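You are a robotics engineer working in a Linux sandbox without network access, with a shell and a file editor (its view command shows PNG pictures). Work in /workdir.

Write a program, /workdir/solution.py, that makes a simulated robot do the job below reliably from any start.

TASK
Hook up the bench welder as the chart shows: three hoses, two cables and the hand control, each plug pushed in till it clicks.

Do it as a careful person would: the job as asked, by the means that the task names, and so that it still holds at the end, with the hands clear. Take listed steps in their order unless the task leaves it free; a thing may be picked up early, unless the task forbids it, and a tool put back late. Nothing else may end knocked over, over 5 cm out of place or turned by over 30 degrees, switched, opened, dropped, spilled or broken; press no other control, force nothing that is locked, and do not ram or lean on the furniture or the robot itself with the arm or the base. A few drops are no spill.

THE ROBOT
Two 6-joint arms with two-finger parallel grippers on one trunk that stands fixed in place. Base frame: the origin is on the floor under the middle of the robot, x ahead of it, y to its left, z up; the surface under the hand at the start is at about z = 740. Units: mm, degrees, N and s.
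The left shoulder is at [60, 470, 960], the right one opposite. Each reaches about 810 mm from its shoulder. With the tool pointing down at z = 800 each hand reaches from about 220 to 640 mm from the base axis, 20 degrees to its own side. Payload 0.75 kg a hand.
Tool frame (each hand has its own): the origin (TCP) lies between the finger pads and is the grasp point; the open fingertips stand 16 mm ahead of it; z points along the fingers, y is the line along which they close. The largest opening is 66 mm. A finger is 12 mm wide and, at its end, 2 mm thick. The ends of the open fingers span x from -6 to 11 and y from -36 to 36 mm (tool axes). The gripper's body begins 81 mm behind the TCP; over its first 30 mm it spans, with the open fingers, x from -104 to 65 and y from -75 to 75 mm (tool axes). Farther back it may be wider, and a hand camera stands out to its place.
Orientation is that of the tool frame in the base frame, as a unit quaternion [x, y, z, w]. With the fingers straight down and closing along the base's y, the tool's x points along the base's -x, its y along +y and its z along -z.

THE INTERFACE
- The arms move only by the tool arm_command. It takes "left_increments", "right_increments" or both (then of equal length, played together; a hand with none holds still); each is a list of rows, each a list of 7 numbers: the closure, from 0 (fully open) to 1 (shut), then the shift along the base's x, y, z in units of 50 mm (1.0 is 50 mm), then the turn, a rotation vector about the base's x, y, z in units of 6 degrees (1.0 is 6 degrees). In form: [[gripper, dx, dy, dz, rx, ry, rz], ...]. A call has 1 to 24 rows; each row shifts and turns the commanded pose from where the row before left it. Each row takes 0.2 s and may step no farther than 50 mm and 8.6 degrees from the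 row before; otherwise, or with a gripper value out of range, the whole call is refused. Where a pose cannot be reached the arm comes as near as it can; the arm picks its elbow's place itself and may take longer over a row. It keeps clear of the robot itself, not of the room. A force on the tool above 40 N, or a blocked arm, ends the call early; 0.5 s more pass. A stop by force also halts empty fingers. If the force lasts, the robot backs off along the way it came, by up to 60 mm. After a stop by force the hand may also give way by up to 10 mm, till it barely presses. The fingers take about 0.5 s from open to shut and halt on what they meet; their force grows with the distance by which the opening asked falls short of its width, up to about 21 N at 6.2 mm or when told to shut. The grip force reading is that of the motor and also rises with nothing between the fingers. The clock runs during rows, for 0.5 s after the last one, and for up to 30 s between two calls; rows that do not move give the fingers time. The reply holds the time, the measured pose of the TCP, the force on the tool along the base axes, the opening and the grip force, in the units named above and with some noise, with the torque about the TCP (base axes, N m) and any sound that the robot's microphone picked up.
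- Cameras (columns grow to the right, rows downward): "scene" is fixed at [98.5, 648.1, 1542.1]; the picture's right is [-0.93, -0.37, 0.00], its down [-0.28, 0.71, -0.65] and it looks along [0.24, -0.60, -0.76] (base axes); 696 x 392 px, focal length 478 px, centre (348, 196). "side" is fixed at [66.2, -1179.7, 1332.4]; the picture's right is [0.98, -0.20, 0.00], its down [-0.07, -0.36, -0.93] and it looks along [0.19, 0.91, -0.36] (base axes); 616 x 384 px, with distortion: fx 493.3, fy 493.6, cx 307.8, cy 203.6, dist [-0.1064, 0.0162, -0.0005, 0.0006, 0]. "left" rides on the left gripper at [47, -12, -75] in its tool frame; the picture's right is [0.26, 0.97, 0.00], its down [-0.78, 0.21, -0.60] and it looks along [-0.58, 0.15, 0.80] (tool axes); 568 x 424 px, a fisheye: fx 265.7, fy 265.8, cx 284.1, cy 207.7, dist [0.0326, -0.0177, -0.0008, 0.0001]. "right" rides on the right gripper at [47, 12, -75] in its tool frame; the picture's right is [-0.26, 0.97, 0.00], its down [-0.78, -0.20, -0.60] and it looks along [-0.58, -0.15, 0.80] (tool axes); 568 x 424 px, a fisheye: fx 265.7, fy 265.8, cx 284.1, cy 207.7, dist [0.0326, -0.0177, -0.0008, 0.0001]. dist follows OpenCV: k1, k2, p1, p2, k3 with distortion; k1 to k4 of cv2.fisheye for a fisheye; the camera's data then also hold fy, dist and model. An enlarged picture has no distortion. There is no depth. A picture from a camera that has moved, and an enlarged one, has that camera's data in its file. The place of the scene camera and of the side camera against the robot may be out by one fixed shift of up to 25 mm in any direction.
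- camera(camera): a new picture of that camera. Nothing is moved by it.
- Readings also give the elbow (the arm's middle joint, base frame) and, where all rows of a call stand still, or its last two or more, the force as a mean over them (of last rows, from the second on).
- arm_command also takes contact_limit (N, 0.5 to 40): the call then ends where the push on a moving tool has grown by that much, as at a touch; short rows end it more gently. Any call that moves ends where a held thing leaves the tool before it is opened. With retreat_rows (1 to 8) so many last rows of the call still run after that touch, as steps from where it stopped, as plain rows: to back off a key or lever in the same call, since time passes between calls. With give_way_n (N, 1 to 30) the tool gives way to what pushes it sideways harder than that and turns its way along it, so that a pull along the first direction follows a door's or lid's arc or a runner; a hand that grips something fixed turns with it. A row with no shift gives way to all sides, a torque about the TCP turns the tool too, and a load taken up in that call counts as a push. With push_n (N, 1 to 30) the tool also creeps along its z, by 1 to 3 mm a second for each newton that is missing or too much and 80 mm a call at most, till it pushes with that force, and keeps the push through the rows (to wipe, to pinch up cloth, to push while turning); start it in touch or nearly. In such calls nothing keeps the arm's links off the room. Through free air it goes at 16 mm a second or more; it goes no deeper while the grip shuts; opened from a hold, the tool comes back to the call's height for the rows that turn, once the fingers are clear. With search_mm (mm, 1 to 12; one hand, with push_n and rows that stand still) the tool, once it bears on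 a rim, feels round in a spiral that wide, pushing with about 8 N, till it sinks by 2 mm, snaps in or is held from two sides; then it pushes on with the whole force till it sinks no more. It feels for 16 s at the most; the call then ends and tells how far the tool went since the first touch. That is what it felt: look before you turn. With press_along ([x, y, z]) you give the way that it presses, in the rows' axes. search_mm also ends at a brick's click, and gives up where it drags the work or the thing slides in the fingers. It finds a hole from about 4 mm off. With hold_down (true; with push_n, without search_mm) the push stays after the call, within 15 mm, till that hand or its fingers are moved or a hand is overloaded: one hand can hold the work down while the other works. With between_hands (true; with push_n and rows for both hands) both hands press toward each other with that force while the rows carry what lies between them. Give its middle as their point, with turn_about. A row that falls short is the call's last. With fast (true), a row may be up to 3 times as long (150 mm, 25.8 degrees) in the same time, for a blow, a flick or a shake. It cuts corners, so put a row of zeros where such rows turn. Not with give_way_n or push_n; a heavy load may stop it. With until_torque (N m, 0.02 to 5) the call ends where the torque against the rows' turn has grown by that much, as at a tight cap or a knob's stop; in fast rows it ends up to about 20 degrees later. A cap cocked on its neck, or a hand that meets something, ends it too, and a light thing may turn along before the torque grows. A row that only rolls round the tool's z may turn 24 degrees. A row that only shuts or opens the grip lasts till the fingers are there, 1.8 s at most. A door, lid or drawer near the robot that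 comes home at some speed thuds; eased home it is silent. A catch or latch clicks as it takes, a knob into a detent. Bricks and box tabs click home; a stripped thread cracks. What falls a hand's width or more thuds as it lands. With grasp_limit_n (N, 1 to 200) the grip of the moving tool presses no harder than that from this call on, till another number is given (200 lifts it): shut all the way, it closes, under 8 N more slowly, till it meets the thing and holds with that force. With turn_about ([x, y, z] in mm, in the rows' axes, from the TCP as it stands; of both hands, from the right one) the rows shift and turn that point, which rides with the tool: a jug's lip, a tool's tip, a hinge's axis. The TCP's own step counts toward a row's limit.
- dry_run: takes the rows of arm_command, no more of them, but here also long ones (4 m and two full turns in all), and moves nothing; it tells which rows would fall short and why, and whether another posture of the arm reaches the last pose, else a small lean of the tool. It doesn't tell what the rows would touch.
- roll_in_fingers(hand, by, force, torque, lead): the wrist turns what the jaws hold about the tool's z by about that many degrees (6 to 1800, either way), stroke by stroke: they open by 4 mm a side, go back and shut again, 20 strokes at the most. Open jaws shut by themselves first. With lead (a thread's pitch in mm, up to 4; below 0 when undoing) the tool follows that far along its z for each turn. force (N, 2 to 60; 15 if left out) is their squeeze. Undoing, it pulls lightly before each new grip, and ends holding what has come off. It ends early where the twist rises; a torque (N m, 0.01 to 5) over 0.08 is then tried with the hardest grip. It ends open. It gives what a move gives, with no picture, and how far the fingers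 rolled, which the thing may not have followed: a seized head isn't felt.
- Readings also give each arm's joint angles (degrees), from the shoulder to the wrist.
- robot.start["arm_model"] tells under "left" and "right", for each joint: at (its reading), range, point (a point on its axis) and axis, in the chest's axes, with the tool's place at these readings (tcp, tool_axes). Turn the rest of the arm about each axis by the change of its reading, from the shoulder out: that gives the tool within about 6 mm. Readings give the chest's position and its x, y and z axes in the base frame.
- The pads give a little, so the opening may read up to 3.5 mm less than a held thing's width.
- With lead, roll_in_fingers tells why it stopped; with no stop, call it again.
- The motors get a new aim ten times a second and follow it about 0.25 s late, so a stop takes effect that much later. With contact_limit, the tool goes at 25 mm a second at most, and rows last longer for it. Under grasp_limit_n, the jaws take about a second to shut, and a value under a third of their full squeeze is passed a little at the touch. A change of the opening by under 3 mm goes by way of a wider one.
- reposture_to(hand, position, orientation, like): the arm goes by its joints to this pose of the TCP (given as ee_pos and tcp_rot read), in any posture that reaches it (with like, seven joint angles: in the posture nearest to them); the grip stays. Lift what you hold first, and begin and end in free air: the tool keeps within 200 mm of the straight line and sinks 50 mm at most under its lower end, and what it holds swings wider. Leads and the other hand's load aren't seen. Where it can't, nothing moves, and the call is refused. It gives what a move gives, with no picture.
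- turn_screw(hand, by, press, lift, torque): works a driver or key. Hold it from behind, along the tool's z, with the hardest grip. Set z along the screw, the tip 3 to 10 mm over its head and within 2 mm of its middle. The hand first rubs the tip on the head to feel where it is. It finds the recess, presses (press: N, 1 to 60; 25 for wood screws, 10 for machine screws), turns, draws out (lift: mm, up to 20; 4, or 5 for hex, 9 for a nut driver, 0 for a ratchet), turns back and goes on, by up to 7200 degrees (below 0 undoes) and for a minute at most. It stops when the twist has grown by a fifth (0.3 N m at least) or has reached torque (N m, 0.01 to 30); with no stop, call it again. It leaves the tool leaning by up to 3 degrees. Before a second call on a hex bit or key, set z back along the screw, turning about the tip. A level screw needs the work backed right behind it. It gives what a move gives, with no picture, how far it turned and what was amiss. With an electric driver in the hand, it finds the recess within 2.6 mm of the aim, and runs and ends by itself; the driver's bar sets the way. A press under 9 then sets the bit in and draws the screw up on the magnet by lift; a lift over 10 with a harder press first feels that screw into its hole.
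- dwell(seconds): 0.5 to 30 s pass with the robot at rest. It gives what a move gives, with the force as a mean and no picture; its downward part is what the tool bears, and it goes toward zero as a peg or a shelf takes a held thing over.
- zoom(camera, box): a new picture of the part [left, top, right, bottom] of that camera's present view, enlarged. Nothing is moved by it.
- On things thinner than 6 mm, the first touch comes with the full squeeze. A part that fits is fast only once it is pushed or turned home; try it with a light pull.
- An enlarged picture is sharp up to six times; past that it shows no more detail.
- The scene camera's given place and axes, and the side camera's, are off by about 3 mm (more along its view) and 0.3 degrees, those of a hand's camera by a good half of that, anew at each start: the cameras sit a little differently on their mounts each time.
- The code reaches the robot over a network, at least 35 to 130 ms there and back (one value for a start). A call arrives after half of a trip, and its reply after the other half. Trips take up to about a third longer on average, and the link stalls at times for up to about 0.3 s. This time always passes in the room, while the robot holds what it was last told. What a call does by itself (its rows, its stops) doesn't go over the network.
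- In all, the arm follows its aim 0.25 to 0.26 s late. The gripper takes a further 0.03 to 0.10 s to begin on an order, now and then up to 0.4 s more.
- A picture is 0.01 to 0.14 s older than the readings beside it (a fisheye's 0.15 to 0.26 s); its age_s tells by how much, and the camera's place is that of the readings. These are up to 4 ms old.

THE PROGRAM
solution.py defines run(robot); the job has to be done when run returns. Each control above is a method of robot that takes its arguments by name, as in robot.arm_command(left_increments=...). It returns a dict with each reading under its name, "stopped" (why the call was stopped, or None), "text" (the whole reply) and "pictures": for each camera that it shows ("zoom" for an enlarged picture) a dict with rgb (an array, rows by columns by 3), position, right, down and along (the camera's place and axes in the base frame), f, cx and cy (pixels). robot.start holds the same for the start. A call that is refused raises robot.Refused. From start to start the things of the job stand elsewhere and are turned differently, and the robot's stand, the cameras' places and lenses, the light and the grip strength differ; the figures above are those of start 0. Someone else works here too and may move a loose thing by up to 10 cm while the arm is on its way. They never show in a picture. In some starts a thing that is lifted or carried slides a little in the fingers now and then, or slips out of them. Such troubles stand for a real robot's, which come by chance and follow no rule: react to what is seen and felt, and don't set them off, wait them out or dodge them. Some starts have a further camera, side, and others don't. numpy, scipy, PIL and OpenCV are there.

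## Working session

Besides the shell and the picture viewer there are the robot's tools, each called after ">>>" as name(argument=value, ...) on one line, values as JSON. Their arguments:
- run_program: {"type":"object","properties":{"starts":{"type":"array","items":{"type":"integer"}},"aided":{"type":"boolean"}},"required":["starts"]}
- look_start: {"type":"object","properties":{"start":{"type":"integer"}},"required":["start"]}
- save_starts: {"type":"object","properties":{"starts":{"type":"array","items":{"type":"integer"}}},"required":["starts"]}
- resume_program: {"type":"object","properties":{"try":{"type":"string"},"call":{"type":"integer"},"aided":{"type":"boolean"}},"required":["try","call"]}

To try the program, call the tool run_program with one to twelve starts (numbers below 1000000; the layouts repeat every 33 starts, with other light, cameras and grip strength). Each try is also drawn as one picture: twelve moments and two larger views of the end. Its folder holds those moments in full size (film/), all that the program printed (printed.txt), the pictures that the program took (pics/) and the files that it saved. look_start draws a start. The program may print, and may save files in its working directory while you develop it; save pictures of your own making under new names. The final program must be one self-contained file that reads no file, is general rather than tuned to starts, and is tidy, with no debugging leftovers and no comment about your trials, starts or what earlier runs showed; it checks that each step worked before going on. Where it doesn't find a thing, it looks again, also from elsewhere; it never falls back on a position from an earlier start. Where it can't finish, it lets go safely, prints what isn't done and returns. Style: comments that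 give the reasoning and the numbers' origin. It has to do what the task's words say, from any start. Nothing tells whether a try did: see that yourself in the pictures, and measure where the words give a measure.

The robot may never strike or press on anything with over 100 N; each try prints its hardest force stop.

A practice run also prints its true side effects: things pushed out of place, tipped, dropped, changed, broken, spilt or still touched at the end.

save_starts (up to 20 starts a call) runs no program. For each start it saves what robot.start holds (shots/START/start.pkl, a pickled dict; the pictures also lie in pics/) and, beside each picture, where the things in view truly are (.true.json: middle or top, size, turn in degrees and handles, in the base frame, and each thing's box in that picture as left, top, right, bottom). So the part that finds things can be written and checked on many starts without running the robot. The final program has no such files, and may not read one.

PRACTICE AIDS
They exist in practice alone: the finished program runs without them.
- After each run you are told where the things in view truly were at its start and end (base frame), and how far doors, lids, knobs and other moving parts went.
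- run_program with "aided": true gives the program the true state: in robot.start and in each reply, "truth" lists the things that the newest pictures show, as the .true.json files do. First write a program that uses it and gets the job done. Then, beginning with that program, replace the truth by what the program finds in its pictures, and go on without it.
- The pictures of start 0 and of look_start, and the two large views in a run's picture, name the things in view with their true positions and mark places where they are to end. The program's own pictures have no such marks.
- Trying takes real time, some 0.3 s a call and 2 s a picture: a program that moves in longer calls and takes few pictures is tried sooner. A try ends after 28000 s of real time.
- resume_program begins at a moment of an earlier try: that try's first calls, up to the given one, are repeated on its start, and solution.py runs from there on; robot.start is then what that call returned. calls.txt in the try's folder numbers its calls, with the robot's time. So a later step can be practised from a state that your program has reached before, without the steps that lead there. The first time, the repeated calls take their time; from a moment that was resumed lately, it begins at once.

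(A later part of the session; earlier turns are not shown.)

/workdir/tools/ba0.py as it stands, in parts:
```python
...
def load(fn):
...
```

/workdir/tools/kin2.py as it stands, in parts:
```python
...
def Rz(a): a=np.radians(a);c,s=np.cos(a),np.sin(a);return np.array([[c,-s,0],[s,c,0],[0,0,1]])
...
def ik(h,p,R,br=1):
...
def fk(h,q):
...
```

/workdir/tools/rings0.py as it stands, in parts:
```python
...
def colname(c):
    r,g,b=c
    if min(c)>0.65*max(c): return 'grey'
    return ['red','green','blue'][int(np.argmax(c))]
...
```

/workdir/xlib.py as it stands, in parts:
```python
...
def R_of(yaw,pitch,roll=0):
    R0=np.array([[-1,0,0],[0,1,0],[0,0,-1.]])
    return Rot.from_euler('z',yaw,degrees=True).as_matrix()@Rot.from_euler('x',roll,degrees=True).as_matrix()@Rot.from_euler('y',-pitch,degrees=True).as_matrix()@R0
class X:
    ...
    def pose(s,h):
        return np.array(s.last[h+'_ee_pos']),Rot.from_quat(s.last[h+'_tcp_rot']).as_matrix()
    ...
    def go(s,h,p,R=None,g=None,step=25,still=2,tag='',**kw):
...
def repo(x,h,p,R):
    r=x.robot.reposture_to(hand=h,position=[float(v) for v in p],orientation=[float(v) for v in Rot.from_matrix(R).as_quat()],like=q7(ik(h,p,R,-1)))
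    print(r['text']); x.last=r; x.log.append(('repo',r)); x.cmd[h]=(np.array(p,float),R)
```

```bash
cd /workdir/tools; cat > ba1.py <<'E'
import numpy as np, pickle, sys, warnings
from rings0 import colname
from kin2 import *
from scipy.optimize import least_squares
from scipy.sparse import lil_matrix
np.set_printoptions(precision=2,suppress=True,linewidth=220)
COL=['red','blue','blue','red','grey','green','green','grey','grey','grey','grey']
UN=[0,0,1,1,1,1,2,2,2,2,3]
Y={0:[402,345,208,148,90,30,-86,-142,-198,-256,-390],5:[368,310,188,128,70,15,-93,-146,-203,-266,-388],14:[354,295,160,95,35,-35,-162,-222,-277,-333,-465]}
def lm(f,x,n=15):
    for it in range(n):
        r=f(x); Jm=np.array([(f(x+np.eye(len(x))[i]*1e-4)-r)/1e-4 for i in range(len(x))]).T
        d=np.linalg.lstsq(Jm,-r,rcond=None)[0]; x=x+d
        if abs(d).max()<1e-3: break
    return x,f(x),Jm
def run(s):
    V=pickle.load(open(f'/tmp/V{s}.pkl','rb'))
    for v in V:
        v['q']=ik(v['h'],v['p'],v['R'],-1)
        v['rings']=[x for x in v['rings'] if len(x['P'])>50 and x['ratio']>.17]
        for x in v['rings']:
            x['id']=min((i for i in range(11) if COL[i]==colname(x['col'])),key=lambda i:abs(Y[s][i]-x['pos'][1]))
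            x['ray']=x['ray'][::3]
        v['mp']=v['R'].T@(v['pc']-v['p']); v['mR']=v['R'].T@v['Rc']
    V=[v for v in V if v['rings']]
    MP={h:np.mean([v['mp'] for v in V if v['h']==h],0) for h in('left','right')}
    MR={h:Rot.from_matrix([v['mR'] for v in V if v['h']==h]).mean().as_matrix() for h in('left','right')}
    for v in V:
        R=v['Rc']@MR[v['h']].T; v['q']=ik(v['h'],v['pc']-R@MP[v['h']],R,-1)
    U0=np.array([np.r_[np.mean([x['pos'] for v in V for x in v['rings'] if UN[x['id']]==u],0),0] for u in range(4)])
    K=np.array([.5,-.5,1.5,.5,-.5,-1.5,1.5,.5,-.5,-1.5,0])
    def unpack(x):
        return x[:16].reshape(4,4),x[16:19],x[19:23],x[23:35].reshape(2,6),x[35:47].reshape(2,6),x[47:53],x[53:].reshape(-1,6)
    def grav(h,q):
        p,R,A,P=fk(h,q); ms=[((P[1]+P[2])/2,0.8,2),((P[2]+P[4])/2,0.8,4),(P[4]+80*R[:,2],0.8,6)]
        return np.array([sum(A[j]@np.cross(c-P[j],[0,0,-9.81*m])/1000 for c,m,n in ms if j<n) for j in range(6)])
    for v in V: v['g']=grav(v['h'],v['q'])
    cache={}
    def f(x):
        U,sp,rad,off,mnt,sag,dq=unpack(x); out=[]
        for k,(v,d) in enumerate(zip(V,dq)):
            a=v['h']=='right'
            key=(k,x[:53].tobytes(),d.tobytes())
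            if key not in cache:
              o=[]
              p,R,_,_=fk(v['h'],v['q']+off[int(a)]+d+sag*v['g'])
              pc=p+R@(MP[v['h']]+mnt[int(a),:3]); Rc=R@Rot.from_rotvec(mnt[int(a),3:],degrees=True).as_matrix()@MR[v['h']]
              for g in v['rings']:
                i=g['id'];u=UN[i]; Ru=Rz(U[u,3]); c=U[u,:3]+Ru[:,1]*K[i]*(sp[u] if u<3 else 0)
                D=g['ray']@Rc.T; t=((c-pc)@Ru[:,0])/(D@Ru[:,0]); Xp=pc+D*t[:,None]
                o.append((np.linalg.norm(Xp-c,axis=1)-rad[u])/t*v['pic']['f']/0.15)
              if len(cache)>20000: cache.clear()
              cache[key]=np.concatenate(o)
            out.append(cache[key])
        return np.concatenate(out+[off.ravel()/3,(mnt/[2,2,2,.3,.3,.3]).ravel(),sag/2,dq.ravel()/0.3])
    x=np.r_[U0.ravel(),55,55,55,16,16,16,16,np.zeros(30+6*len(V))]
    x,r,Jm=lm(f,x,8); sd=np.sqrt(np.diag(np.linalg.inv(Jm.T@Jm)))
    print(s,'rms',r.std())
    for n,a,b in zip('U sp rad off mnt sag'.split(),unpack(x),unpack(sd)): print(n,a.ravel(),'\n   +-',b.ravel())
    for v,d,e in zip(V,unpack(x)[-1],unpack(sd)[-1]): 
        U,sp,rad,off,mnt,sag,dq=unpack(x)
        p,R,_,_=fk(v['h'],v['q']+off[int(v['h']=='right')]+d+sag*v['g']); p0,R0,_,_=fk(v['h'],v['q'])
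        print(v['h'],len(v['rings']),d,'dp',p-p0,'dR',Rot.from_matrix(R@R0.T).as_rotvec(degrees=True),v['g'])
for s in map(int,sys.argv[1:]): run(s)
E
time python3 ba1.py 0 5 14
```

```text
0 rms 49528.71711527566
U [-1.49e+09  1.29e+09  1.51e+08  5.61e+01  1.60e+10 -7.51e+09  1.27e+10 -4.74e+02 -5.33e+07 -1.62e+08  8.39e+07 -7.45e+02 -5.99e+09  1.97e+09  3.34e+09 -1.29e+03] 
   +- [ 1025190.36  1104532.79  1258606.67        0.02  7980708.75  8606521.96  5282473.26        0.05  3435157.05  5881215.14  2997337.34        0.09 45741230.89 36611563.08 40003733.25        0.42]
sp [-3.18e+05 -1.70e+08 -1.84e+06] 
   +- [ 13793.76 840697.76   9035.37]
rad [4.01e+08 2.33e+09 2.90e+08 5.92e+09] 
   +- [  906836.3   1415469.47  6631143.54 56272266.73]
off [ 100.09  356.07  364.39 -528.35 -176.03   56.42 -637.09  500.52  498.34  362.05   27.94   49.37] 
   +- [0.12 2.15 2.15 0.25 0.14 0.2  0.16 2.14 2.14 0.22 0.18 0.2 ]
mnt [   0.56   -0.15    0.17  -62.49 -164.65  335.2     0.01   -0.06    0.01   10.05  238.02 -228.36] 
   +- [2.   2.   2.   0.29 0.28 0.18 2.   2.   2.   0.3  0.24 0.24]
sag [   0.    -21.26 -263.75 -376.47  990.73    0.  ] 
   +- [2.   0.06 0.3  0.8  0.62 2.  ]
left 2 [-24.63 -21.89 -21.89  44.12  18.92 -45.34] dp [-397.86  410.95  331.2 ] dR [-65.71 114.     7.61] [ 0.    1.06  3.18  0.01 -0.43  0.  ]
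left 2 [-83.77 -44.57 -44.57 140.29 -66.23 -72.63] dp [-505.5   510.1    59.26] dR [-100.53  -26.12   84.69] [ 0.    1.37  3.05  0.09 -0.23 -0.  ]
left 2 [-418.92    2.24    2.24 -361.69  101.63  330.01] dp [-268.27  -49.13  -37.01] dR [-70.37  75.38  88.06] [ 0.    2.25  2.62  0.14  0.09 -0.  ]
left 2 [ 55.62  28.89  28.94 -47.27  22.81  -4.78] dp [ 55.71  89.27 334.5 ] dR [  40.23 -141.44   45.94] [0.   2.73 2.42 0.14 0.03 0.  ]
left 2 [-173.47   -9.29   -9.27  276.3    92.31 -274.4 ] dp [-576.06   56.93   52.24] dR [ 61.69 -88.9   -6.52] [0.   3.79 2.13 0.25 0.3  0.  ]
left 2 [-254.89   42.42   42.42  202.55    4.47  123.11] dp [-449.12  122.11   74.64] dR [-52.55 122.38 -74.84] [0.   4.19 2.59 0.24 0.12 0.  ]
left 2 [ 157.2   153.38  153.38  167.47 -217.49 -184.38] dp [ 53.69 448.39  78.59] dR [ -46.05  -62.22 -141.45] [ 0.    4.62  2.26  0.25  0.24 -0.  ]
left 2 [ -18.16  -34.68  -34.68   67.15   17.32 -175.7 ] dp [-155.35  595.88  229.84] dR [ 42.36 -37.45  87.33] [0.   4.99 2.54 0.2  0.09 0.  ]
left 4 [ 147.15 -132.52 -132.51  175.48  -42.51 -112.64] dp [-118.76  539.53    7.34] dR [ -53.15    9.8  -143.66] [ 0.    5.74  2.93  0.3   0.13 -0.  ]
left 2 [  49.54  292.5   292.5  -277.95   22.31  -36.6 ] dp [-305.82  578.6  -529.84] dR [64.58 23.62 22.65] [ 0.    6.42  2.92  0.29  0.15 -0.  ]
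left 3 [  58.34   43.76   43.76 -112.67   42.77  -92.44] dp [-271.81  151.38  399.26] dR [-22.98  24.68 -96.63] [0.   5.97 2.99 0.28 0.05 0.  ]
left 4 [  49.71   33.43   33.43 -200.34  457.56 -118.8 ] dp [202.35 -82.06 452.32] dR [-70.24 -89.4  -54.98] [ 0.    7.12  3.07  0.37  0.18 -0.  ]
left 3 [ 79.64 171.37 171.37  63.15 108.59 168.03] dp [-364.15  458.18 -114.43] dR [-30.21  49.27 130.01] [0.   7.9  3.04 0.37 0.18 0.  ]
left 3 [ 377.66 -521.46 -521.46 -141.87 -564.21  497.11] dp [-276.68  591.03 -184.87] dR [ 44.5   -9.62 -33.43] [ 0.    8.5   3.23  0.4   0.16 -0.  ]
right 1 [-61.59 -94.62 -94.62 -25.9  -42.92  84.27] dp [-64.1  120.43 666.19] dR [-145.89   70.09  -49.04] [ 0.    2.12  1.82  0.1   0.3  -0.  ]
right 1 [ -46.89  143.27  143.27   47.86 -116.66   57.88] dp [-139.32 -531.24 -221.14] dR [ 29.7  -41.19   5.9 ] [ 0.    2.07  1.7   0.13  0.38 -0.  ]
right 1 [-17.51 -62.33 -62.33  14.21  -1.16 -57.67] dp [-204.81  349.99  230.23] dR [ 13.3  -65.47  46.95] [0.   3.24 1.76 0.08 0.28 0.  ]
right 1 [ 19.27 -35.31 -35.31  14.15  32.16 -23.74] dp [-517.8   148.47  383.6 ] dR [ 89.78 -38.46 -30.87] [0.   2.58 2.21 0.13 0.19 0.  ]
right 1 [ 15.93  67.43  67.43  -0.63 -37.04   0.31] dp [-465.56 -240.95  109.58] dR [ -66.68   46.53 -117.72] [ 0.    4.13  1.97  0.13  0.16 -0.  ]
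right 2 [  69.89 -103.4  -103.4   -78.03  -13.17   13.73] dp [  -8.33 -209.63  687.05] dR [-135.07  -11.16   67.97] [ 0.    4.25  1.82  0.14  0.27 -0.  ]
right 2 [  35.78 -218.03 -218.03  -33.05   86.48   76.58] dp [-518.73 -251.52  174.34] dR [-113.47  -96.64  -89.61] [0.   4.84 2.08 0.2  0.26 0.  ]
right 2 [-12.67 -36.84 -36.85  11.25  23.04 -30.34] dp [-681.68  144.42  579.99] dR [ 84.29 -24.47  98.42] [ 0.    4.81  2.04  0.2   0.33 -0.  ]
right 3 [  -0.39   48.93   48.93 -254.06  154.41  -60.64] dp [-364.67 -420.11 -118.27] dR [-41.35  83.97  -0.43] [ 0.    5.21  1.95  0.17  0.32 -0.  ]
right 2 [-104.83   88.69   88.68  152.09   56.81  -78.26] dp [-298.3  -449.87 -244.93] dR [-117.62   56.6   -66.4 ] [ 0.    5.86  2.37  0.25  0.22 -0.  ]
right 2 [  8.86  79.52  79.51  10.96  10.7  -81.66] dp [-795.52 -323.86  212.06] dR [-33.94  85.34 -73.01] [ 0.    6.78  2.91  0.3   0.11 -0.  ]
right 2 [  87.41   53.26   53.26   87.38 -202.4   -47.63] dp [-553.84 -700.74  306.86] dR [-1.1  68.91 77.89] [ 0.    7.02  2.77  0.25  0.08 -0.  ]
right 1 [-64.78 -27.77 -27.77  98.81 -39.49  55.52] dp [-479.81 -175.36  336.49] dR [ 28.   127.93  47.  ] [0.   7.84 3.   0.37 0.16 0.  ]
right 1 [ 65.15 102.23 102.23 -41.41  89.52  92.12] dp [-438.64 -496.88   14.56] dR [ 50.17 148.65  63.33] [0.   8.65 3.29 0.4  0.1  0.  ]
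5 rms 124566.04452204733
U [ 3.38e+08  1.27e+08  5.00e+09  4.87e+02  2.27e+10 -3.01e+10 -9.98e+09 -4.64e+02  1.96e+09 -1.55e+09  1.41e+09  4.08e+02  8.88e+09  1.80e+10 -9.54e+09 -2.06e+03] 
   +- [ 4210500.42  5268977.03  2583326.65        0.02 11002293.28 10975484.43 10964641.43        0.03   573833.46  1818914.41  3802000.62        0.02 33393235.73 19606366.56 17556765.49        0.06]
sp [-6.85e+08  6.04e+09  2.03e+08] 
   +- [ 385984.82 3319787.3   675028.47]
rad [ 1.69e+10  5.24e+09  5.09e+07 -5.56e+08] 
   +- [ 2446758.09 13682159.7    169484.75 16161212.08]
off [ 170.79  722.59  722.63 1031.42 -136.36  -57.17   -4.47  670.9   671.14  596.16 -300.03   26.41] 
   +- [0.12 2.15 2.15 0.22 0.15 0.2  0.14 2.14 2.14 0.22 0.26 0.26]
mnt [ -0.    -0.    -0.01 -39.83 249.65 -32.61   0.02  -0.    -0.01  10.06 -27.2  -14.1 ] 
   +- [2.   2.   2.   0.29 0.12 0.17 2.   2.   2.   0.29 0.15 0.15]
sag [   -0.     119.54  -749.64 -1117.24  -422.94    -0.  ] 
   +- [2.   0.08 0.33 0.77 0.82 2.  ]
left 2 [-83.42 -78.76 -78.76 135.14  68.63 105.7 ] dp [-73.56  40.69 116.79] dR [-22.21 -36.06 -17.43] [ 0.    1.03  3.19  0.01 -0.43 -0.  ]
left 2 [ 69.25  60.22  60.22 -26.67 -78.96 -38.87] dp [-140.86 -254.61 -270.07] dR [ 80.53  34.56 -81.82] [ 0.    1.37  3.06  0.09 -0.23 -0.  ]
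left 2 [122.5  -32.36 -32.36  -8.99  91.41  48.48] dp [-530.6  -244.81 -292.82] dR [  17.24 -104.94  -76.13] [ 0.    2.29  2.62  0.14  0.09 -0.  ]
left 2 [  6.21  80.42  80.42  -8.39 -35.41  37.73] dp [-415.65  168.59  244.76] dR [ 87.36   3.4  138.04] [ 0.    2.78  2.42  0.14  0.02 -0.  ]
left 2 [ 66.54  23.81  23.81 -11.44 -21.7  -78.72] dp [  52.17  698.02 -400.71] dR [38.76 -2.83  4.84] [ 0.    3.78  2.13  0.25  0.3  -0.  ]
left 3 [ 31.16  -9.39  -9.39  29.39  16.23 -32.16] dp [-379.92  535.84 -163.26] dR [ 143.38 -100.63   25.28] [ 0.    4.18  2.58  0.24  0.12 -0.  ]
left 3 [ -79.71 -110.18 -110.18  -17.75   -9.81   35.85] dp [-548.76  272.07 -378.83] dR [  15.35   96.72 -103.88] [0.   4.6  2.29 0.26 0.24 0.  ]
left 3 [-36.53  56.92  56.92  18.86  28.79 -52.91] dp [-105.09  232.91  426.89] dR [-57.4   16.9  107.61] [0.   4.97 2.55 0.21 0.09 0.  ]
left 2 [ 29.76  34.53  34.53  41.36 -35.38  30.37] dp [-210.22  869.39  299.41] dR [  12.13 -103.04   36.3 ] [0.   5.73 2.94 0.3  0.13 0.  ]
left 3 [ -7.81  -2.9   -2.9   14.61   2.35 -22.3 ] dp [-539.04  902.36   16.94] dR [ 73.51 -58.99  36.46] [0.   6.43 2.93 0.29 0.15 0.  ]
left 3 [  8.62   7.24   7.24  20.74 -11.66 -27.03] dp [-304.25  630.18  471.45] dR [110.57 -90.22 -82.82] [0.   5.99 3.   0.28 0.05 0.  ]
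left 4 [-43.   -23.54 -23.54 -81.08  14.38  -5.37] dp [-729.92  480.35 -148.91] dR [-50.93  87.91  16.16] [ 0.    7.09  3.08  0.37  0.18 -0.  ]
left 4 [  4.74  25.7   25.7   28.08 -20.43  15.71] dp [  97.   -139.26  409.88] dR [-151.68  -19.75   21.16] [ 0.    7.88  3.04  0.37  0.18 -0.  ]
left 4 [ -86.6   -24.49  -24.49 -123.57   -9.82  -17.05] dp [-432.34  266.27  376.68] dR [-117.68   36.3   -63.37] [ 0.    8.45  3.22  0.4   0.16 -0.  ]
right 1 [ 57.92 -11.25 -11.25 -62.07  -8.52 -63.74] dp [-100.97  -56.11  101.41] dR [ 91.18  -9.14 -20.37] [0.   2.15 1.83 0.1  0.3  0.  ]
right 1 [ 20.85  63.26  63.26 -53.82 -64.03 -44.7 ] dp [-505.81 -412.31   62.89] dR [113.34 101.7  -63.89] [ 0.    2.09  1.67  0.13  0.38 -0.  ]
right 1 [  44.49  -77.63  -77.63 -132.76   25.35  -69.67] dp [-136.04 -174.46  492.94] dR [ 48.62 -77.52  -3.02] [ 0.    3.27  1.77  0.08  0.28 -0.  ]
right 2 [-145.65  -10.23  -10.23  197.35 -235.15  233.41] dp [-122.29   23.15 -329.33] dR [-0.45 -6.54 36.18] [0.   2.6  2.19 0.13 0.19 0.  ]
right 2 [-16.61 132.74 132.74  32.27  24.25  53.88] dp [-797.09 -492.33 -235.17] dR [ 48.27  61.26 145.01] [0.   4.26 1.8  0.14 0.27 0.  ]
right 3 [ 17.96   5.86   5.86 -70.74   6.06 -33.47] dp [-131.84 -192.8  -414.81] dR [-33.79 -64.02  49.93] [0.   4.85 2.07 0.21 0.27 0.  ]
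right 3 [  76.41 -134.7  -134.7    86.92   20.75   12.79] dp [-251.23 -330.95  411.35] dR [ -41.95 -127.73  -35.34] [ 0.    4.82  2.05  0.2   0.34 -0.  ]
right 3 [-160.2    60.81   60.81  -16.94   88.93 -140.41] dp [-319.8  -420.82  726.55] dR [-101.74  -36.96  -96.5 ] [0.   5.26 1.98 0.17 0.31 0.  ]
right 3 [ 74.05 -64.87 -64.86 -63.26  75.68  10.79] dp [ 372.8  -845.52  225.78] dR [-158.24   57.25   52.9 ] [0.   5.88 2.36 0.25 0.22 0.  ]
right 3 [  8.13  25.78  25.78  23.49  32.02 -21.25] dp [-113.51   60.4  -457.32] dR [-18.19   5.37  85.58] [0.   6.8  2.9  0.3  0.11 0.  ]
right 3 [20.87 63.05 63.05 18.46 62.09 14.62] dp [ -245.98 -1256.72   194.92] dR [  65.76 -124.82  -97.12] [ 0.    7.82  3.    0.37  0.16 -0.  ]
right 3 [  1.73 -46.13 -46.13  47.07 -30.43  48.01] dp [ -591.3  -1089.1    124.99] dR [-9.74 77.83 81.3 ] [0.   8.66 3.29 0.4  0.1  0.  ]
14 rms 6944.429753189482
U [-6.00e+09 -7.89e+08 -5.51e+07 -7.45e+02 -1.26e+09 -2.70e+08  2.03e+09 -2.36e+02 -4.15e+08 -8.23e+07 -1.88e+08 -4.67e+01  1.52e+10 -2.24e+10 -5.21e+09  1.46e+02] 
   +- [15144275.65  2016298.98   135457.55        0.34  4437965.78  6449664.89  1244070.96        0.34  5305620.28  2035646.84  3450001.97        0.34 63268685.34 63771032.23 53301123.44        0.16]
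sp [66640662.47 58694556.37 -2820560.68] 
   +- [172780.66 159083.54  25216.3 ]
rad [-2.01e+09  4.05e+08 -3.87e+08  1.33e+10] 
   +- [ 5057833.39   909781.21  6187516.75 92198968.51]
off [ 631.17  110.54  113.62  170.08  -59.37   47.54 -374.95  129.69  123.16  -62.74   18.76   72.91] 
   +- [0.36 2.15 2.15 0.2  0.12 0.15 0.33 2.14 2.14 0.19 0.16 0.29]
mnt [   0.1     0.2    -0.28   98.02 -189.07 -101.88   -0.07   -0.54    0.    -78.28  322.32  -31.32] 
   +- [2.   2.   2.   0.29 0.18 0.28 2.   2.   2.   0.24 0.08 0.21]
sag [  -0.    106.78 -309.29 -979.27 -678.53   -0.  ] 
   +- [2.   0.06 0.31 0.71 0.44 2.  ]
left 1 [107.86  82.21  82.21 -64.2   -3.97   8.12] dp [-429.67  -28.15  256.55] dR [-22.52 114.34 -27.33] [ 0.    1.17  3.01  0.   -0.43  0.  ]
left 1 [  59.88   -6.95   -6.95 -101.37    1.55 -101.32] dp [-539.4  -199.6  -168.68] dR [109.08 -88.25 -23.78] [ 0.    1.17  3.02  0.   -0.43 -0.  ]
left 1 [ 15.47 -26.89 -26.89   2.59   5.64  13.45] dp [-240.4   -50.14 -473.  ] dR [91.49 -1.25  3.13] [ 0.    1.18  3.    0.   -0.43  0.  ]
left 1 [  14.55   53.34   53.33   19.7     4.26 -112.86] dp [-246.08  239.3    -7.56] dR [ -6.06 -60.29 112.58] [ 0.    1.42  2.74  0.08 -0.16  0.  ]
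left 1 [-181.98   11.7    11.7   141.29 -150.58    5.15] dp [-277.31  130.44  711.71] dR [-62.82 160.45  -2.55] [0.   2.3  2.21 0.22 0.31 0.  ]
left 2 [  68.52 -283.4  -283.39   63.34  125.32  -54.12] dp [-304.66  188.46  316.81] dR [ 89.34 132.06  37.33] [ 0.    2.64  2.72  0.22  0.06 -0.  ]
left 1 [ 19.95 -55.65 -55.65   6.35  71.88   0.39] dp [-158.91  100.54  391.05] dR [ 54.86 -63.42 -38.07] [0.   3.16 2.2  0.24 0.27 0.  ]
left 2 [-122.38  183.21  183.22  386.29  141.59  124.01] dp [-192.8    66.94  784.68] dR [ -79.11 -117.39  -79.72] [0.   3.54 2.44 0.18 0.14 0.  ]
left 2 [-44.37 -21.28 -21.27  48.64 -28.22   6.34] dp [-211.49   10.79 -308.69] dR [141.09 -23.19  -9.55] [ 0.    4.18  2.87  0.3   0.12 -0.  ]
left 2 [  7.55 -68.27 -68.28   3.77  -2.35 103.45] dp [-619.02  107.64 -108.08] dR [ -35.41 -109.52  -30.11] [0.   4.9  2.76 0.29 0.15 0.  ]
left 4 [-108.23  -71.39  -71.4  -113.21  -18.89   43.36] dp [-312.72  383.78 -342.13] dR [  42.13 -125.56    2.97] [0.   4.45 2.88 0.25 0.09 0.  ]
left 4 [ 167.63  154.1   154.13 -301.04 -261.73  -16.58] dp [-257.81  322.47 -155.65] dR [-81.88 -16.68 129.18] [ 0.    5.61  2.85  0.36  0.21 -0.  ]
left 1 [-74.42  32.65  32.65 -99.84  32.63  -1.83] dp [-367.62  342.97 -277.29] dR [   6.51   94.72 -131.79] [0.   6.41 2.7  0.34 0.23 0.  ]
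left 3 [ 76.28  17.72  17.72   9.4   82.28 -17.09] dp [-279.63  615.29 -244.09] dR [-62.82 -71.96 -52.05] [ 0.    7.02  2.9   0.37  0.21 -0.  ]
right 1 [-59.63 -94.78 -94.78 124.69  53.11  19.24] dp [-548.83  186.21  -12.09] dR [-13.05 -61.63 -52.74] [0.   2.13 1.82 0.1  0.3  0.  ]
right 1 [ -1.76 -43.5  -43.5   44.93 143.77  63.87] dp [-458.57  -37.11  492.18] dR [  -8.59   55.17 -167.66] [0.   2.1  1.67 0.13 0.38 0.  ]
right 1 [ 237.43  -66.55  -66.55  110.14  193.81 -208.92] dp [-454.82 -869.23  342.38] dR [-96.98  77.56  -1.08] [0.   3.26 1.76 0.08 0.28 0.  ]
right 3 [-434.09  206.77  206.79 -414.55 -658.26 -164.66] dp [-120.17 -144.44  189.5 ] dR [ 39.95 -35.24 -49.07] [0.   2.6  2.22 0.13 0.18 0.  ]
right 2 [-25.26 -16.96 -16.95  31.43 -17.38   6.48] dp [-400.8   -76.82 -316.  ] dR [ 62.52 -64.86  33.22] [ 0.    4.11  1.98  0.13  0.15 -0.  ]
right 2 [ 95.42  51.66  51.66 -40.97 -95.88 -47.79] dp [-104.86 -243.25  681.44] dR [ -51.95 -102.52    3.9 ] [ 0.    4.26  1.82  0.14  0.27 -0.  ]
right 3 [ -4.98  87.22  87.22 -57.98 105.33  39.46] dp [148.22 -38.16 183.08] dR [-86.58  58.83 139.95] [0.   4.84 2.06 0.2  0.27 0.  ]
right 2 [-16.1  -40.24 -40.24  38.2  -34.45  18.37] dp [-477.35 -625.25 -232.52] dR [-116.2    14.52   76.94] [0.   4.82 2.03 0.2  0.34 0.  ]
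right 3 [-91.75  13.25  13.24 154.52 -25.15 143.98] dp [  30.49 -502.68  607.92] dR [-120.52   10.98  101.94] [0.   5.26 1.99 0.17 0.31 0.  ]
right 2 [100.31   9.43   9.45  67.16  14.53  30.5 ] dp [-486.03 -320.48  278.08] dR [  0.9  109.09  -3.39] [ 0.    5.87  2.37  0.25  0.22 -0.  ]
right 2 [  -2.84  132.29  132.19 -120.76  216.63   53.27] dp [-376.88 -435.02   25.41] dR [-16.29  75.86  -3.58] [ 0.    6.79  2.9   0.3   0.11 -0.  ]
right 3 [ 117.39 -176.22 -176.22 -111.53   29.47  -18.27] dp [  14.18 -315.2   499.71] dR [-116.35  -74.27   85.1 ] [0.   7.04 2.76 0.25 0.09 0.  ]
right 2 [-55.53   1.67   1.68  56.77  -1.11 -53.64] dp [-612.47 -558.24  355.66] dR [-153.24   28.39   73.11] [ 0.    7.83  3.    0.37  0.16 -0.  ]
right 2 [137.65 -62.76 -62.76 117.3   75.76 118.83] dp [-298.87 -445.17  -43.57] dR [ 52.32  35.01 -60.41] [0.   8.65 3.29 0.4  0.1  0.  ]
real	0m26.601s
user	0m25.894s
sys	0m0.360s
```

```bash
cd /workdir/tools; python3 - <<'E'
s=open('ba1.py').read()
s=s.replace("o.append((np.linalg.norm(Xp-c,axis=1)-rad[u])/t*v['pic']['f']/0.15)",
"""t0=np.linalg.norm(g['pos']-v['pc'])
                if stage[0]==0: o.append((pc+Rc@v['Rc'].T@(g['pos']-v['pc'])-c)/1.); o.append([rad[u]-16])
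                else: o.append((np.linalg.norm(Xp-c,axis=1)-rad[u])/t0*v['pic']['f']/0.15)""")
s=s.replace("cache={}","cache={};stage=[0]")
s=s.replace("x,r,Jm=lm(f,x,8);","x,r,Jm=lm(f,x,4); stage[0]=1; cache.clear(); x,r,Jm=lm(f,x,8);")
s=s.replace("for v,d,e in zip(V,unpack(x)[-1],unpack(sd)[-1]): ","print('dq sd',unpack(x)[-1].std(0))\n    for v,d,e in list(zip(V,unpack(x)[-1],unpack(sd)[-1]))[::int(sys.argv[1])]: ")
s=s.replace("sys.argv[1:]","sys.argv[2:]").replace(",v['g'])",")")
open('ba1.py','w').write(s)
E
time python3 ba1.py 4 0 5 14
```

```text
0 rms 0.7818941798399762
U [ 465.71  375.2   798.07   -2.33  468.72  121.42  798.43   -0.56  447.47 -168.96  798.22   -8.17  444.98 -389.36  808.97   -0.55] 
   +- [1.96 2.5  1.49 0.28 2.07 2.36 1.49 0.28 2.8  2.18 1.63 0.24 7.61 2.73 2.48 0.51]
sp [61.79 59.75 58.09] 
   +- [0.19 0.17 0.33]
rad [16.96 17.06 16.97 15.81] 
   +- [0.05 0.05 0.1  0.47]
off [ 1.22 -0.36 -0.81 -1.18 -0.36  5.14 -0.59 -2.09  0.53  2.06  1.21 -5.4 ] 
   +- [0.3  0.4  0.65 0.33 0.22 0.39 0.31 0.54 0.65 0.45 0.3  0.56]
mnt [-0.53 -1.14  0.87 -0.24  0.2  -0.03  1.44  1.77  0.98 -0.06 -0.09 -0.08] 
   +- [1.48 1.43 1.47 0.18 0.21 0.3  1.5  1.47 1.56 0.24 0.25 0.3 ]
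sag [-0.    0.04  0.19 -0.63 -0.19  0.  ] 
   +- [2.   0.05 0.22 0.97 0.59 2.  ]
dq sd [0.12 0.2  0.17 0.12 0.18 0.17]
left 2 [-0.02  0.17 -0.18 -0.04 -0.19 -0.01] dp [ 0.2  -4.88  2.01] dR [-2.5   0.38  1.81]
left 2 [ 0.06  0.07  0.05  0.09 -0.04 -0.1 ] dp [-0.21 -8.61  4.59] dR [-3.3  -2.03  1.39]
left 4 [-0.15 -0.19  0.15  0.19  0.23 -0.26] dp [-2.58 -5.33  4.89] dR [-2.53 -2.16  2.3 ]
left 3 [-0.    0.06 -0.14 -0.09 -0.09  0.22] dp [-5.4  -6.11  5.3 ] dR [-3.14 -2.72  2.29]
right 1 [-0.02 -0.72  0.33  0.13 -0.31  0.09] dp [-4.18 -4.56  6.82] dR [-1.12 -0.18  2.06]
right 2 [ 0.19  0.15  0.03  0.06 -0.18  0.01] dp [-3.73 -4.05  3.67] dR [-1.7   1.34  2.48]
right 2 [-0.21 -0.07  0.17 -0.15  0.41 -0.15] dp [-0.32 -2.99  5.9 ] dR [-0.97  1.68  3.52]
5 rms 0.9054325306643403
U [ 560.65  329.35  796.04    4.04  564.95   89.41  796.08    1.53  547.91 -208.73  795.29   -0.75  576.39 -424.66  795.86    0.43] 
   +- [2.19 2.48 1.74 0.27 2.18 2.28 1.74 0.26 2.22 2.77 1.78 0.27 5.71 3.56 1.89 0.41]
sp [61.19 59.4  58.19] 
   +- [0.22 0.2  0.31]
rad [16.77 16.98 17.12 17.47] 
   +- [0.06 0.06 0.09 0.23]
off [ 0.09  0.19  0.25 -3.51  1.96  2.07 -0.42 -0.64  0.31  4.29 -1.98 -2.14] 
   +- [0.27 0.46 0.72 0.35 0.27 0.43 0.31 0.56 0.68 0.4  0.34 0.51]
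mnt [ 1.01 -1.61  0.68 -0.14 -0.15  0.    1.42 -2.14  3.41 -0.18 -0.08  0.02] 
   +- [1.58 1.61 1.61 0.19 0.23 0.3  1.63 1.62 1.7  0.25 0.25 0.3 ]
sag [-0.    0.02 -0.02 -0.17 -0.38  0.  ] 
   +- [2.   0.05 0.24 0.96 0.67 2.  ]
dq sd [0.15 0.14 0.16 0.1  0.09 0.1 ]
left 2 [ 0.24  0.18 -0.24 -0.05  0.07 -0.05] dp [ 5.2  -2.21  3.92] dR [ 0.78 -2.05 -1.37]
left 2 [ 0.16 -0.14  0.17 -0.    0.    0.  ] dp [ 1.83 -8.86 -0.4 ] dR [-1.19 -0.82 -2.75]
left 2 [-0.03 -0.11  0.09  0.11  0.04 -0.05] dp [ 8.21 -5.8   1.98] dR [-1.15 -2.76 -1.47]
left 4 [-0.2   0.06  0.12 -0.13  0.09  0.13] dp [ 9.79 -6.05  0.88] dR [-1.51 -3.13 -1.32]
right 1 [ 0.24 -0.14  0.17 -0.01 -0.    0.02] dp [  0.36 -10.66   3.12] dR [-0.78 -0.75 -3.18]
right 3 [-0.18  0.04 -0.07  0.07  0.02 -0.19] dp [  2.94 -15.15   1.3 ] dR [-1.37  0.17 -3.8 ]
right 3 [ 0.08  0.08  0.01 -0.11 -0.03  0.08] dp [ -6.44 -12.03  -3.95] dR [-1.91  3.11 -2.38]
14 rms 0.9649596046770458
U [ 504.92  318.36  800.01    0.31  502.95   71.05  799.77   -0.77  499.71 -213.74  799.83   -0.43  477.56 -431.04  806.87   -0.78] 
   +- [ 2.39  2.29  1.69  0.26  2.06  2.28  1.66  0.22  2.06  2.65  1.66  0.24 19.46  5.59  4.63  0.59]
sp [60.64 58.84 56.93] 
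   +- [0.25 0.22 0.21]
rad [16.53 16.79 16.72 15.59] 
   +- [0.07 0.06 0.06 1.11]
off [ 1.4  -0.63  0.93 -0.71 -0.66  4.79  1.25 -1.21  1.4  -2.7   2.87 -0.53] 
   +- [0.26 0.46 0.73 0.39 0.25 0.46 0.3  0.52 0.67 0.43 0.31 0.55]
mnt [ 0.36 -6.26 -2.8  -0.15 -0.39  0.06  0.39  6.28  0.63  0.33  0.14 -0.12] 
   +- [1.57 1.37 1.59 0.19 0.24 0.3  1.48 1.4  1.61 0.24 0.23 0.3 ]
sag [ 0.    0.1  -0.26 -1.35 -0.4  -0.  ] 
   +- [2.   0.06 0.25 1.   0.68 2.  ]
dq sd [0.25 0.22 0.21 0.17 0.2  0.12]
left 1 [-0.06 -0.03  0.08  0.05 -0.05  0.05] dp [-3.11 -5.23 -0.28] dR [-2.74  0.65  1.77]
left 1 [ 0.33 -0.09  0.07  0.1   0.26  0.02] dp [-2.89 -5.77  2.27] dR [-2.95 -1.28  1.02]
left 2 [-0.26 -0.29  0.11  0.    0.1  -0.1 ] dp [-2.92 -1.96  3.69] dR [-2.09 -1.68  2.24]
left 1 [ 0.15 -0.27  0.11 -0.05 -0.3  -0.04] dp [-7.2  -2.41  4.11] dR [-2.21 -2.1   1.68]
right 1 [ 0.38 -0.31  0.19 -0.05  0.16 -0.02] dp [-13.59  13.12  -1.51] dR [0.12 1.59 5.8 ]
right 3 [ 0.35  0.04  0.08  0.17 -0.12  0.12] dp [-10.3   14.17  -0.13] dR [0.35 0.45 5.65]
right 2 [ 0.01 -0.13  0.24  0.19 -0.01  0.09] dp [-5.25 13.46  4.36] dR [ 0.88 -1.48  5.07]
real	0m41.599s
user	0m36.447s
sys	0m0.421s
```

```bash
cd /workdir; cat xlib.py - > solution.py <<'E'
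def run(robot):
    x=X(robot); out=[]
    for h,p in (('right',[390,-150,840]),('left',[380,380,830])):
        R=R_of(0,40)
        repo(x,h,p,R); q0=ik(h,p,R,-1)
        def to(q,still=2):
            pp,RR,_,_=fk(h,q); x.go(h,pp,RR,still=still); P,Rm=x.pose(h)
            r=x.last; out.append((h,q.copy(),ik(h,P,Rm,-1),np.array(r[h+'_mean force']),np.array(r[h+'_moment']),r['t']))
        a=0
        for d in [-1,-1,-1,1,1,1,1,1,1,1,1,-1,-1,-1,-1,-1,-1,-1,-1,1,1,1]:
            a+=d*0.3; to(q0+a*np.array([1,1,-1,1.5,1,1.5]))
        for k in range(3): to(q0+a*np.array([1,1,-1,1.5,1,1.5]),12)
    pickle.dump(out,open('out.pkl','wb'))
E
```

```text
(no output)
```

>>> run_program(starts=[0,5])

```text
start 0: the program ran to its end; ended at 78 s after 52 calls; force stops 0; side effects: none; picture: runs/007_start0/film.png
truly, at the start (base frame, mm): blue hose middle [330.0, 251.0, 744.0]; blue plug middle [395.0, 331.0, 748.0], turned -78.0 degrees; blue plug middle [422.0, 204.0, 748.0], turned -78.0 degrees; red hose middle [271.0, 234.0, 744.0]; red plug middle [356.0, 385.0, 748.0], turned -76.0 degrees; red plug middle [416.0, 140.0, 748.0], turned -76.0 degrees; green hose middle [314.0, -14.0, 744.0]; green plug middle [392.0, 41.0, 747.0], turned -91.0 degrees; green plug middle [391.0, -72.0, 747.0], turned -91.0 degrees; black cable middle [239.0, -51.0, 744.0]; black plug middle [336.0, 83.0, 751.0], turned -80.0 degrees; black plug middle [374.0, -145.0, 751.0], turned -80.0 degrees; yellow cable middle [299.0, -366.0, 745.0]; yellow plug middle [360.0, -278.0, 751.0], turned -75.0 degrees; yellow plug middle [396.0, -411.0, 751.0], turned -75.0 degrees; grey lead middle [252.0, -236.0, 745.0]
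truly, at the end (base frame, mm): blue hose middle [330.0, 251.0, 744.0]; blue plug middle [395.0, 331.0, 748.0], turned -78.0 degrees; blue plug middle [422.0, 204.0, 748.0], turned -78.0 degrees; red hose middle [271.0, 234.0, 744.0]; red plug middle [356.0, 385.0, 748.0], turned -76.0 degrees; red plug middle [416.0, 140.0, 748.0], turned -76.0 degrees; green hose middle [314.0, -14.0, 744.0]; green plug middle [392.0, 41.0, 747.0], turned -91.0 degrees; green plug middle [391.0, -72.0, 747.0], turned -91.0 degrees; black cable middle [239.0, -51.0, 744.0]; black plug middle [336.0, 83.0, 751.0], turned -80.0 degrees; black plug middle [374.0, -145.0, 751.0], turned -80.0 degrees; yellow cable middle [299.0, -366.0, 745.0]; yellow plug middle [360.0, -278.0, 751.0], turned -75.0 degrees; yellow plug middle [396.0, -411.0, 751.0], turned -75.0 degrees; grey lead middle [252.0, -236.0, 745.0]
3.34 -3.07] rerr [0.46 0.61 0.26] F [-5.1   2.29  2.68] q [ 26.6   6.2   0.  149.3  56.7 -18.4 -30.7] op 66.3 0.1 None {}
 left t 56.5 p [375.8 369.9 821.4] err [-4.16 -0.18 -3.86] rerr [ 0.04  0.83 -0.18] F [-0.97 -0.21  0.72] q [ 26.6   6.2   0.  149.3  55.5 -18.3 -30.2] op 66.3 0.2 None {}
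 left t 57.7 p [376.6 372.5 821.1] err [-3.4  -0.09 -5.34] rerr [0.12 1.18 0.05] F [ 1.77 -1.36 -1.58] q [ 26.2   6.2   0.  149.3  55.8 -18.3 -31.4] op 66.3 0.0 None {}
 left t 58.9 p [377.4 374.2 821.9] err [-2.62 -0.88 -5.73] rerr [ 0.17  1.04 -0.34] F [ 5.06 -2.92 -3.65] q [ 25.9   6.1   0.  149.4  54.9 -18.8 -31.7] op 66.3 0.1 None {}
 left t 60.1 p [376.4 378.  822.3] err [-3.62  0.45 -6.51] rerr [ 0.29  1.13 -0.22] F [ 5.45 -3.72 -5.26] q [ 25.6   5.9   0.  150.   54.1 -19.3 -31.7] op 66.3 0.1 None {}
 left t 61.3 p [376.3 380.  823.9] err [-3.7  0.  -6.1] rerr [0.24 1.1  0.33] F [ 6.12 -2.72 -5.77] q [ 25.5   5.6   0.  150.2  54.8 -19.7 -32.7] op 66.3 0.2 None {}
 left t 62.5 p [376.5 381.3 825. ] err [-3.46 -1.14 -6.19] rerr [ 0.44  1.18 -0.12] F [ 6.5  -3.29 -5.61] q [ 25.4   5.3   0.  150.3  55.2 -19.8 -34.2] op 66.3 0.0 None {}
 left t 63.6 p [376.7 383.7 826.4] err [-3.2  -1.16 -5.98] rerr [0.07 1.15 0.3 ] F [ 6.16 -3.86 -4.86] q [ 25.1   5.    0.  150.6  54.4 -20.1 -34. ] op 66.3 0.1 None {}
 left t 64.8 p [376.3 386.  827.7] err [-3.52 -1.26 -5.86] rerr [ 0.31  1.23 -0.26] F [ 5.65 -3.05 -6.07] q [ 24.7   4.6   0.  150.9  53.9 -20.4 -34.8] op 66.3 0.0 None {}
 left t 66.0 p [375.5 386.5 827.1] err [-4.4   1.64 -5.28] rerr [0.66 1.14 0.03] F [ 0.4  -0.74 -4.49] q [ 24.7   4.6   0.  150.9  54.7 -20.3 -35. ] op 66.3 0.2 None {}
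 left t 67.2 p [375.1 385.9 826.7] err [-4.86  3.46 -4.49] rerr [0.58 1.07 0.17] F [-2.28  0.45 -1.69] q [ 24.8   4.6   0.  150.9  54.7 -19.9 -34.2] op 66.3 0.0 None {}
 left t 68.4 p [376.  382.6 827. ] err [-4.   2.6 -3. ] rerr [ 0.51  0.59 -0.06] F [-4.67  2.69  2.88] q [ 25.1   4.8   0.  150.6  54.3 -19.8 -33. ] op 66.3 0.1 None {}
 left t 71.6 p [376.5 382.3 827.2] err [-3.5  2.3 -2.8] rerr [ 0.51  0.59 -0.06] F [-3.83  1.88  3.34] q [ 25.1   4.8   0.  150.6  54.3 -19.8 -33. ] op 66.3 0.1 None {}
 left t 74.8 p [376.9 382.1 827. ] err [-3.1  2.1 -3. ] rerr [ 0.51  0.48 -0.06] F [-3.2   1.57  2.93] q [ 25.1   4.8   0.  150.5  54.3 -19.8 -33. ] op 66.3 0.1 None {}
 left t 78.0 p [377.1 381.9 827. ] err [-2.9  1.9 -3. ] rerr [ 0.51  0.48 -0.06] F [-2.49  1.36  2.76] q [ 25.2   4.9   0.  150.5  54.3 -19.8 -33. ] op 66.3 0.1 None {}

start 5: the program ran to its end; ended at 81 s after 52 calls; force stops 0; side effects: none; picture: runs/007_start5/film.png
truly, at the start (base frame, mm): blue hose middle [370.0, 260.0, 744.0]; blue plug middle [457.0, 315.0, 748.0], turned -98.0 degrees; blue plug middle [440.0, 186.0, 748.0], turned -97.0 degrees; red hose middle [381.0, 224.0, 744.0]; red plug middle [479.0, 365.0, 748.0], turned -81.0 degrees; red plug middle [516.0, 115.0, 748.0], turned -82.0 degrees; green hose middle [384.0, -74.0, 744.0]; green plug middle [445.0, 0.0, 747.0], turned -76.0 degrees; green plug middle [472.0, -110.0, 747.0], turned -76.0 degrees; black cable middle [336.0, -67.0, 744.0]; black plug middle [457.0, 45.0, 751.0], turned -92.0 degrees; black plug middle [450.0, -186.0, 751.0], turned -92.0 degrees; yellow cable middle [376.0, -422.0, 745.0]; yellow plug middle [432.0, -331.0, 751.0], turned -72.0 degrees; yellow plug middle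 [475.0, -462.0, 751.0], turned -72.0 degrees; grey lead middle [361.0, -235.0, 745.0]
truly, at the end (base frame, mm): blue hose middle [370.0, 260.0, 744.0]; blue plug middle [457.0, 315.0, 748.0], turned -98.0 degrees; blue plug middle [440.0, 186.0, 748.0], turned -97.0 degrees; red hose middle [381.0, 224.0, 744.0]; red plug middle [479.0, 365.0, 748.0], turned -81.0 degrees; red plug middle [516.0, 115.0, 748.0], turned -82.0 degrees; green hose middle [384.0, -74.0, 744.0]; green plug middle [445.0, 0.0, 747.0], turned -76.0 degrees; green plug middle [472.0, -110.0, 747.0], turned -76.0 degrees; black cable middle [336.0, -67.0, 744.0]; black plug middle [457.0, 45.0, 751.0], turned -92.0 degrees; black plug middle [450.0, -186.0, 751.0], turned -92.0 degrees; yellow cable middle [376.0, -422.0, 745.0]; yellow plug middle [432.0, -331.0, 751.0], turned -72.0 degrees; yellow plug middle [475.0, -462.0, 751.0], turned -72.0 degrees; grey lead middle [361.0, -235.0, 745.0]
2.84 -3.87] rerr [ 0.31  0.85 -0.04] F [-5.34  3.05  2.89] q [ 26.5   6.2   0.  149.3  56.2 -18.  -30.4] op 66.2 0.0 None {}
 left t 58.7 p [376.1 371.9 820.7] err [-3.86  1.82 -4.56] rerr [ 0.25  1.09 -0.1 ] F [-0.68 -0.94 -1.02] q [ 26.1   6.2   0.  149.2  55.8 -18.  -31. ] op 66.2 0.1 None {}
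 left t 59.9 p [378.2 372.4 822.2] err [-1.8  -0.19 -4.24] rerr [ 0.05  0.66 -0.09] F [ 2.7  -1.92 -1.56] q [ 26.1   6.2   0.  149.2  54.8 -18.7 -30.6] op 66.2 0.0 None {}
 left t 61.1 p [378.1 375.8 822.1] err [-1.92  0.72 -5.53] rerr [ 0.39  1.15 -0.26] F [ 5.14 -3.73 -5.27] q [ 25.6   6.1   0.  149.3  55.5 -18.6 -32.7] op 66.2 0.1 None {}
 left t 62.4 p [378.3 377.5 822.5] err [-1.72 -0.05 -6.31] rerr [0.17 0.98 0.11] F [ 5.68 -3.45 -3.84] q [ 25.5   6.1   0.  149.7  54.2 -19.4 -31.6] op 66.2 0.1 None {}
 left t 63.6 p [377.8 380.1 823.4] err [-2.2  0.1 -6.6] rerr [ 0.04  1.21 -0.11] F [ 6.17 -4.54 -5.85] q [ 25.1   5.8   0.  150.   53.5 -19.4 -32. ] op 66.2 0.1 None {}
 left t 64.9 p [377.3 382.  825. ] err [-2.66 -0.44 -6.19] rerr [ 0.3   1.18 -0.06] F [ 6.68 -3.46 -5.67] q [ 25.1   5.4   0.  150.3  54.1 -19.8 -33.3] op 66.2 0.0 None {}
 left t 66.2 p [377.2 384.1 826.1] err [-2.7  -0.76 -6.28] rerr [ 0.09  1.05 -0.42] F [ 6.3  -4.11 -4.93] q [ 24.6   5.    0.  150.7  52.2 -20.  -32.7] op 66.2 0.0 None {}
 left t 67.4 p [377.9 387.2 827.9] err [-1.92 -0.06 -5.66] rerr [ 0.06  1.23 -0.23] F [ 5.86 -3.68 -6.6 ] q [ 24.1   4.6   0.  150.8  52.7 -19.9 -34.2] op 66.2 0.0 None {}
 left t 68.6 p [377.3 385.8 828. ] err [-2.6   0.94 -4.38] rerr [ 0.08  0.89 -0.06] F [ 3.76 -0.79 -1.25] q [ 24.4   4.6   0.  150.8  52.9 -20.  -33.3] op 66.2 0.0 None {}
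 left t 69.9 p [375.7 384.4 827.3] err [-4.26  1.96 -3.89] rerr [0.51 0.82 0.02] F [ 0.47  0.63 -0.11] q [ 25.    4.6   0.  150.8  54.6 -20.  -34. ] op 66.2 0.1 None {}
 left t 71.2 p [375.1 382.5 826.6] err [-4.9  2.5 -3.4] rerr [0.28 0.85 0.23] F [-4.54  2.7   1.99] q [ 25.1   4.6   0.  150.7  54.7 -19.6 -33.1] op 66.2 0.1 None {}
 left t 74.4 p [375.7 382.1 827. ] err [-4.3  2.1 -3. ] rerr [0.18 0.85 0.19] F [-4.86  2.97  1.69] q [ 25.1   4.7   0.  150.6  54.7 -19.6 -33.1] op 66.2 0.0 None {}
 left t 77.6 p [376.1 381.8 827.1] err [-3.9  1.8 -2.9] rerr [0.18 0.74 0.19] F [-3.95  2.5   1.84] q [ 25.2   4.7   0.  150.5  54.7 -19.5 -33.1] op 66.2 0.0 None {}
 left t 80.9 p [376.3 381.4 827.2] err [-3.7  1.4 -2.8] rerr [0.07 0.74 0.15] F [-3.15  2.19  1.6 ] q [ 25.2   4.7   0.  150.5  54.7 -19.5 -33.1] op 66.2 0.1 None {}
```

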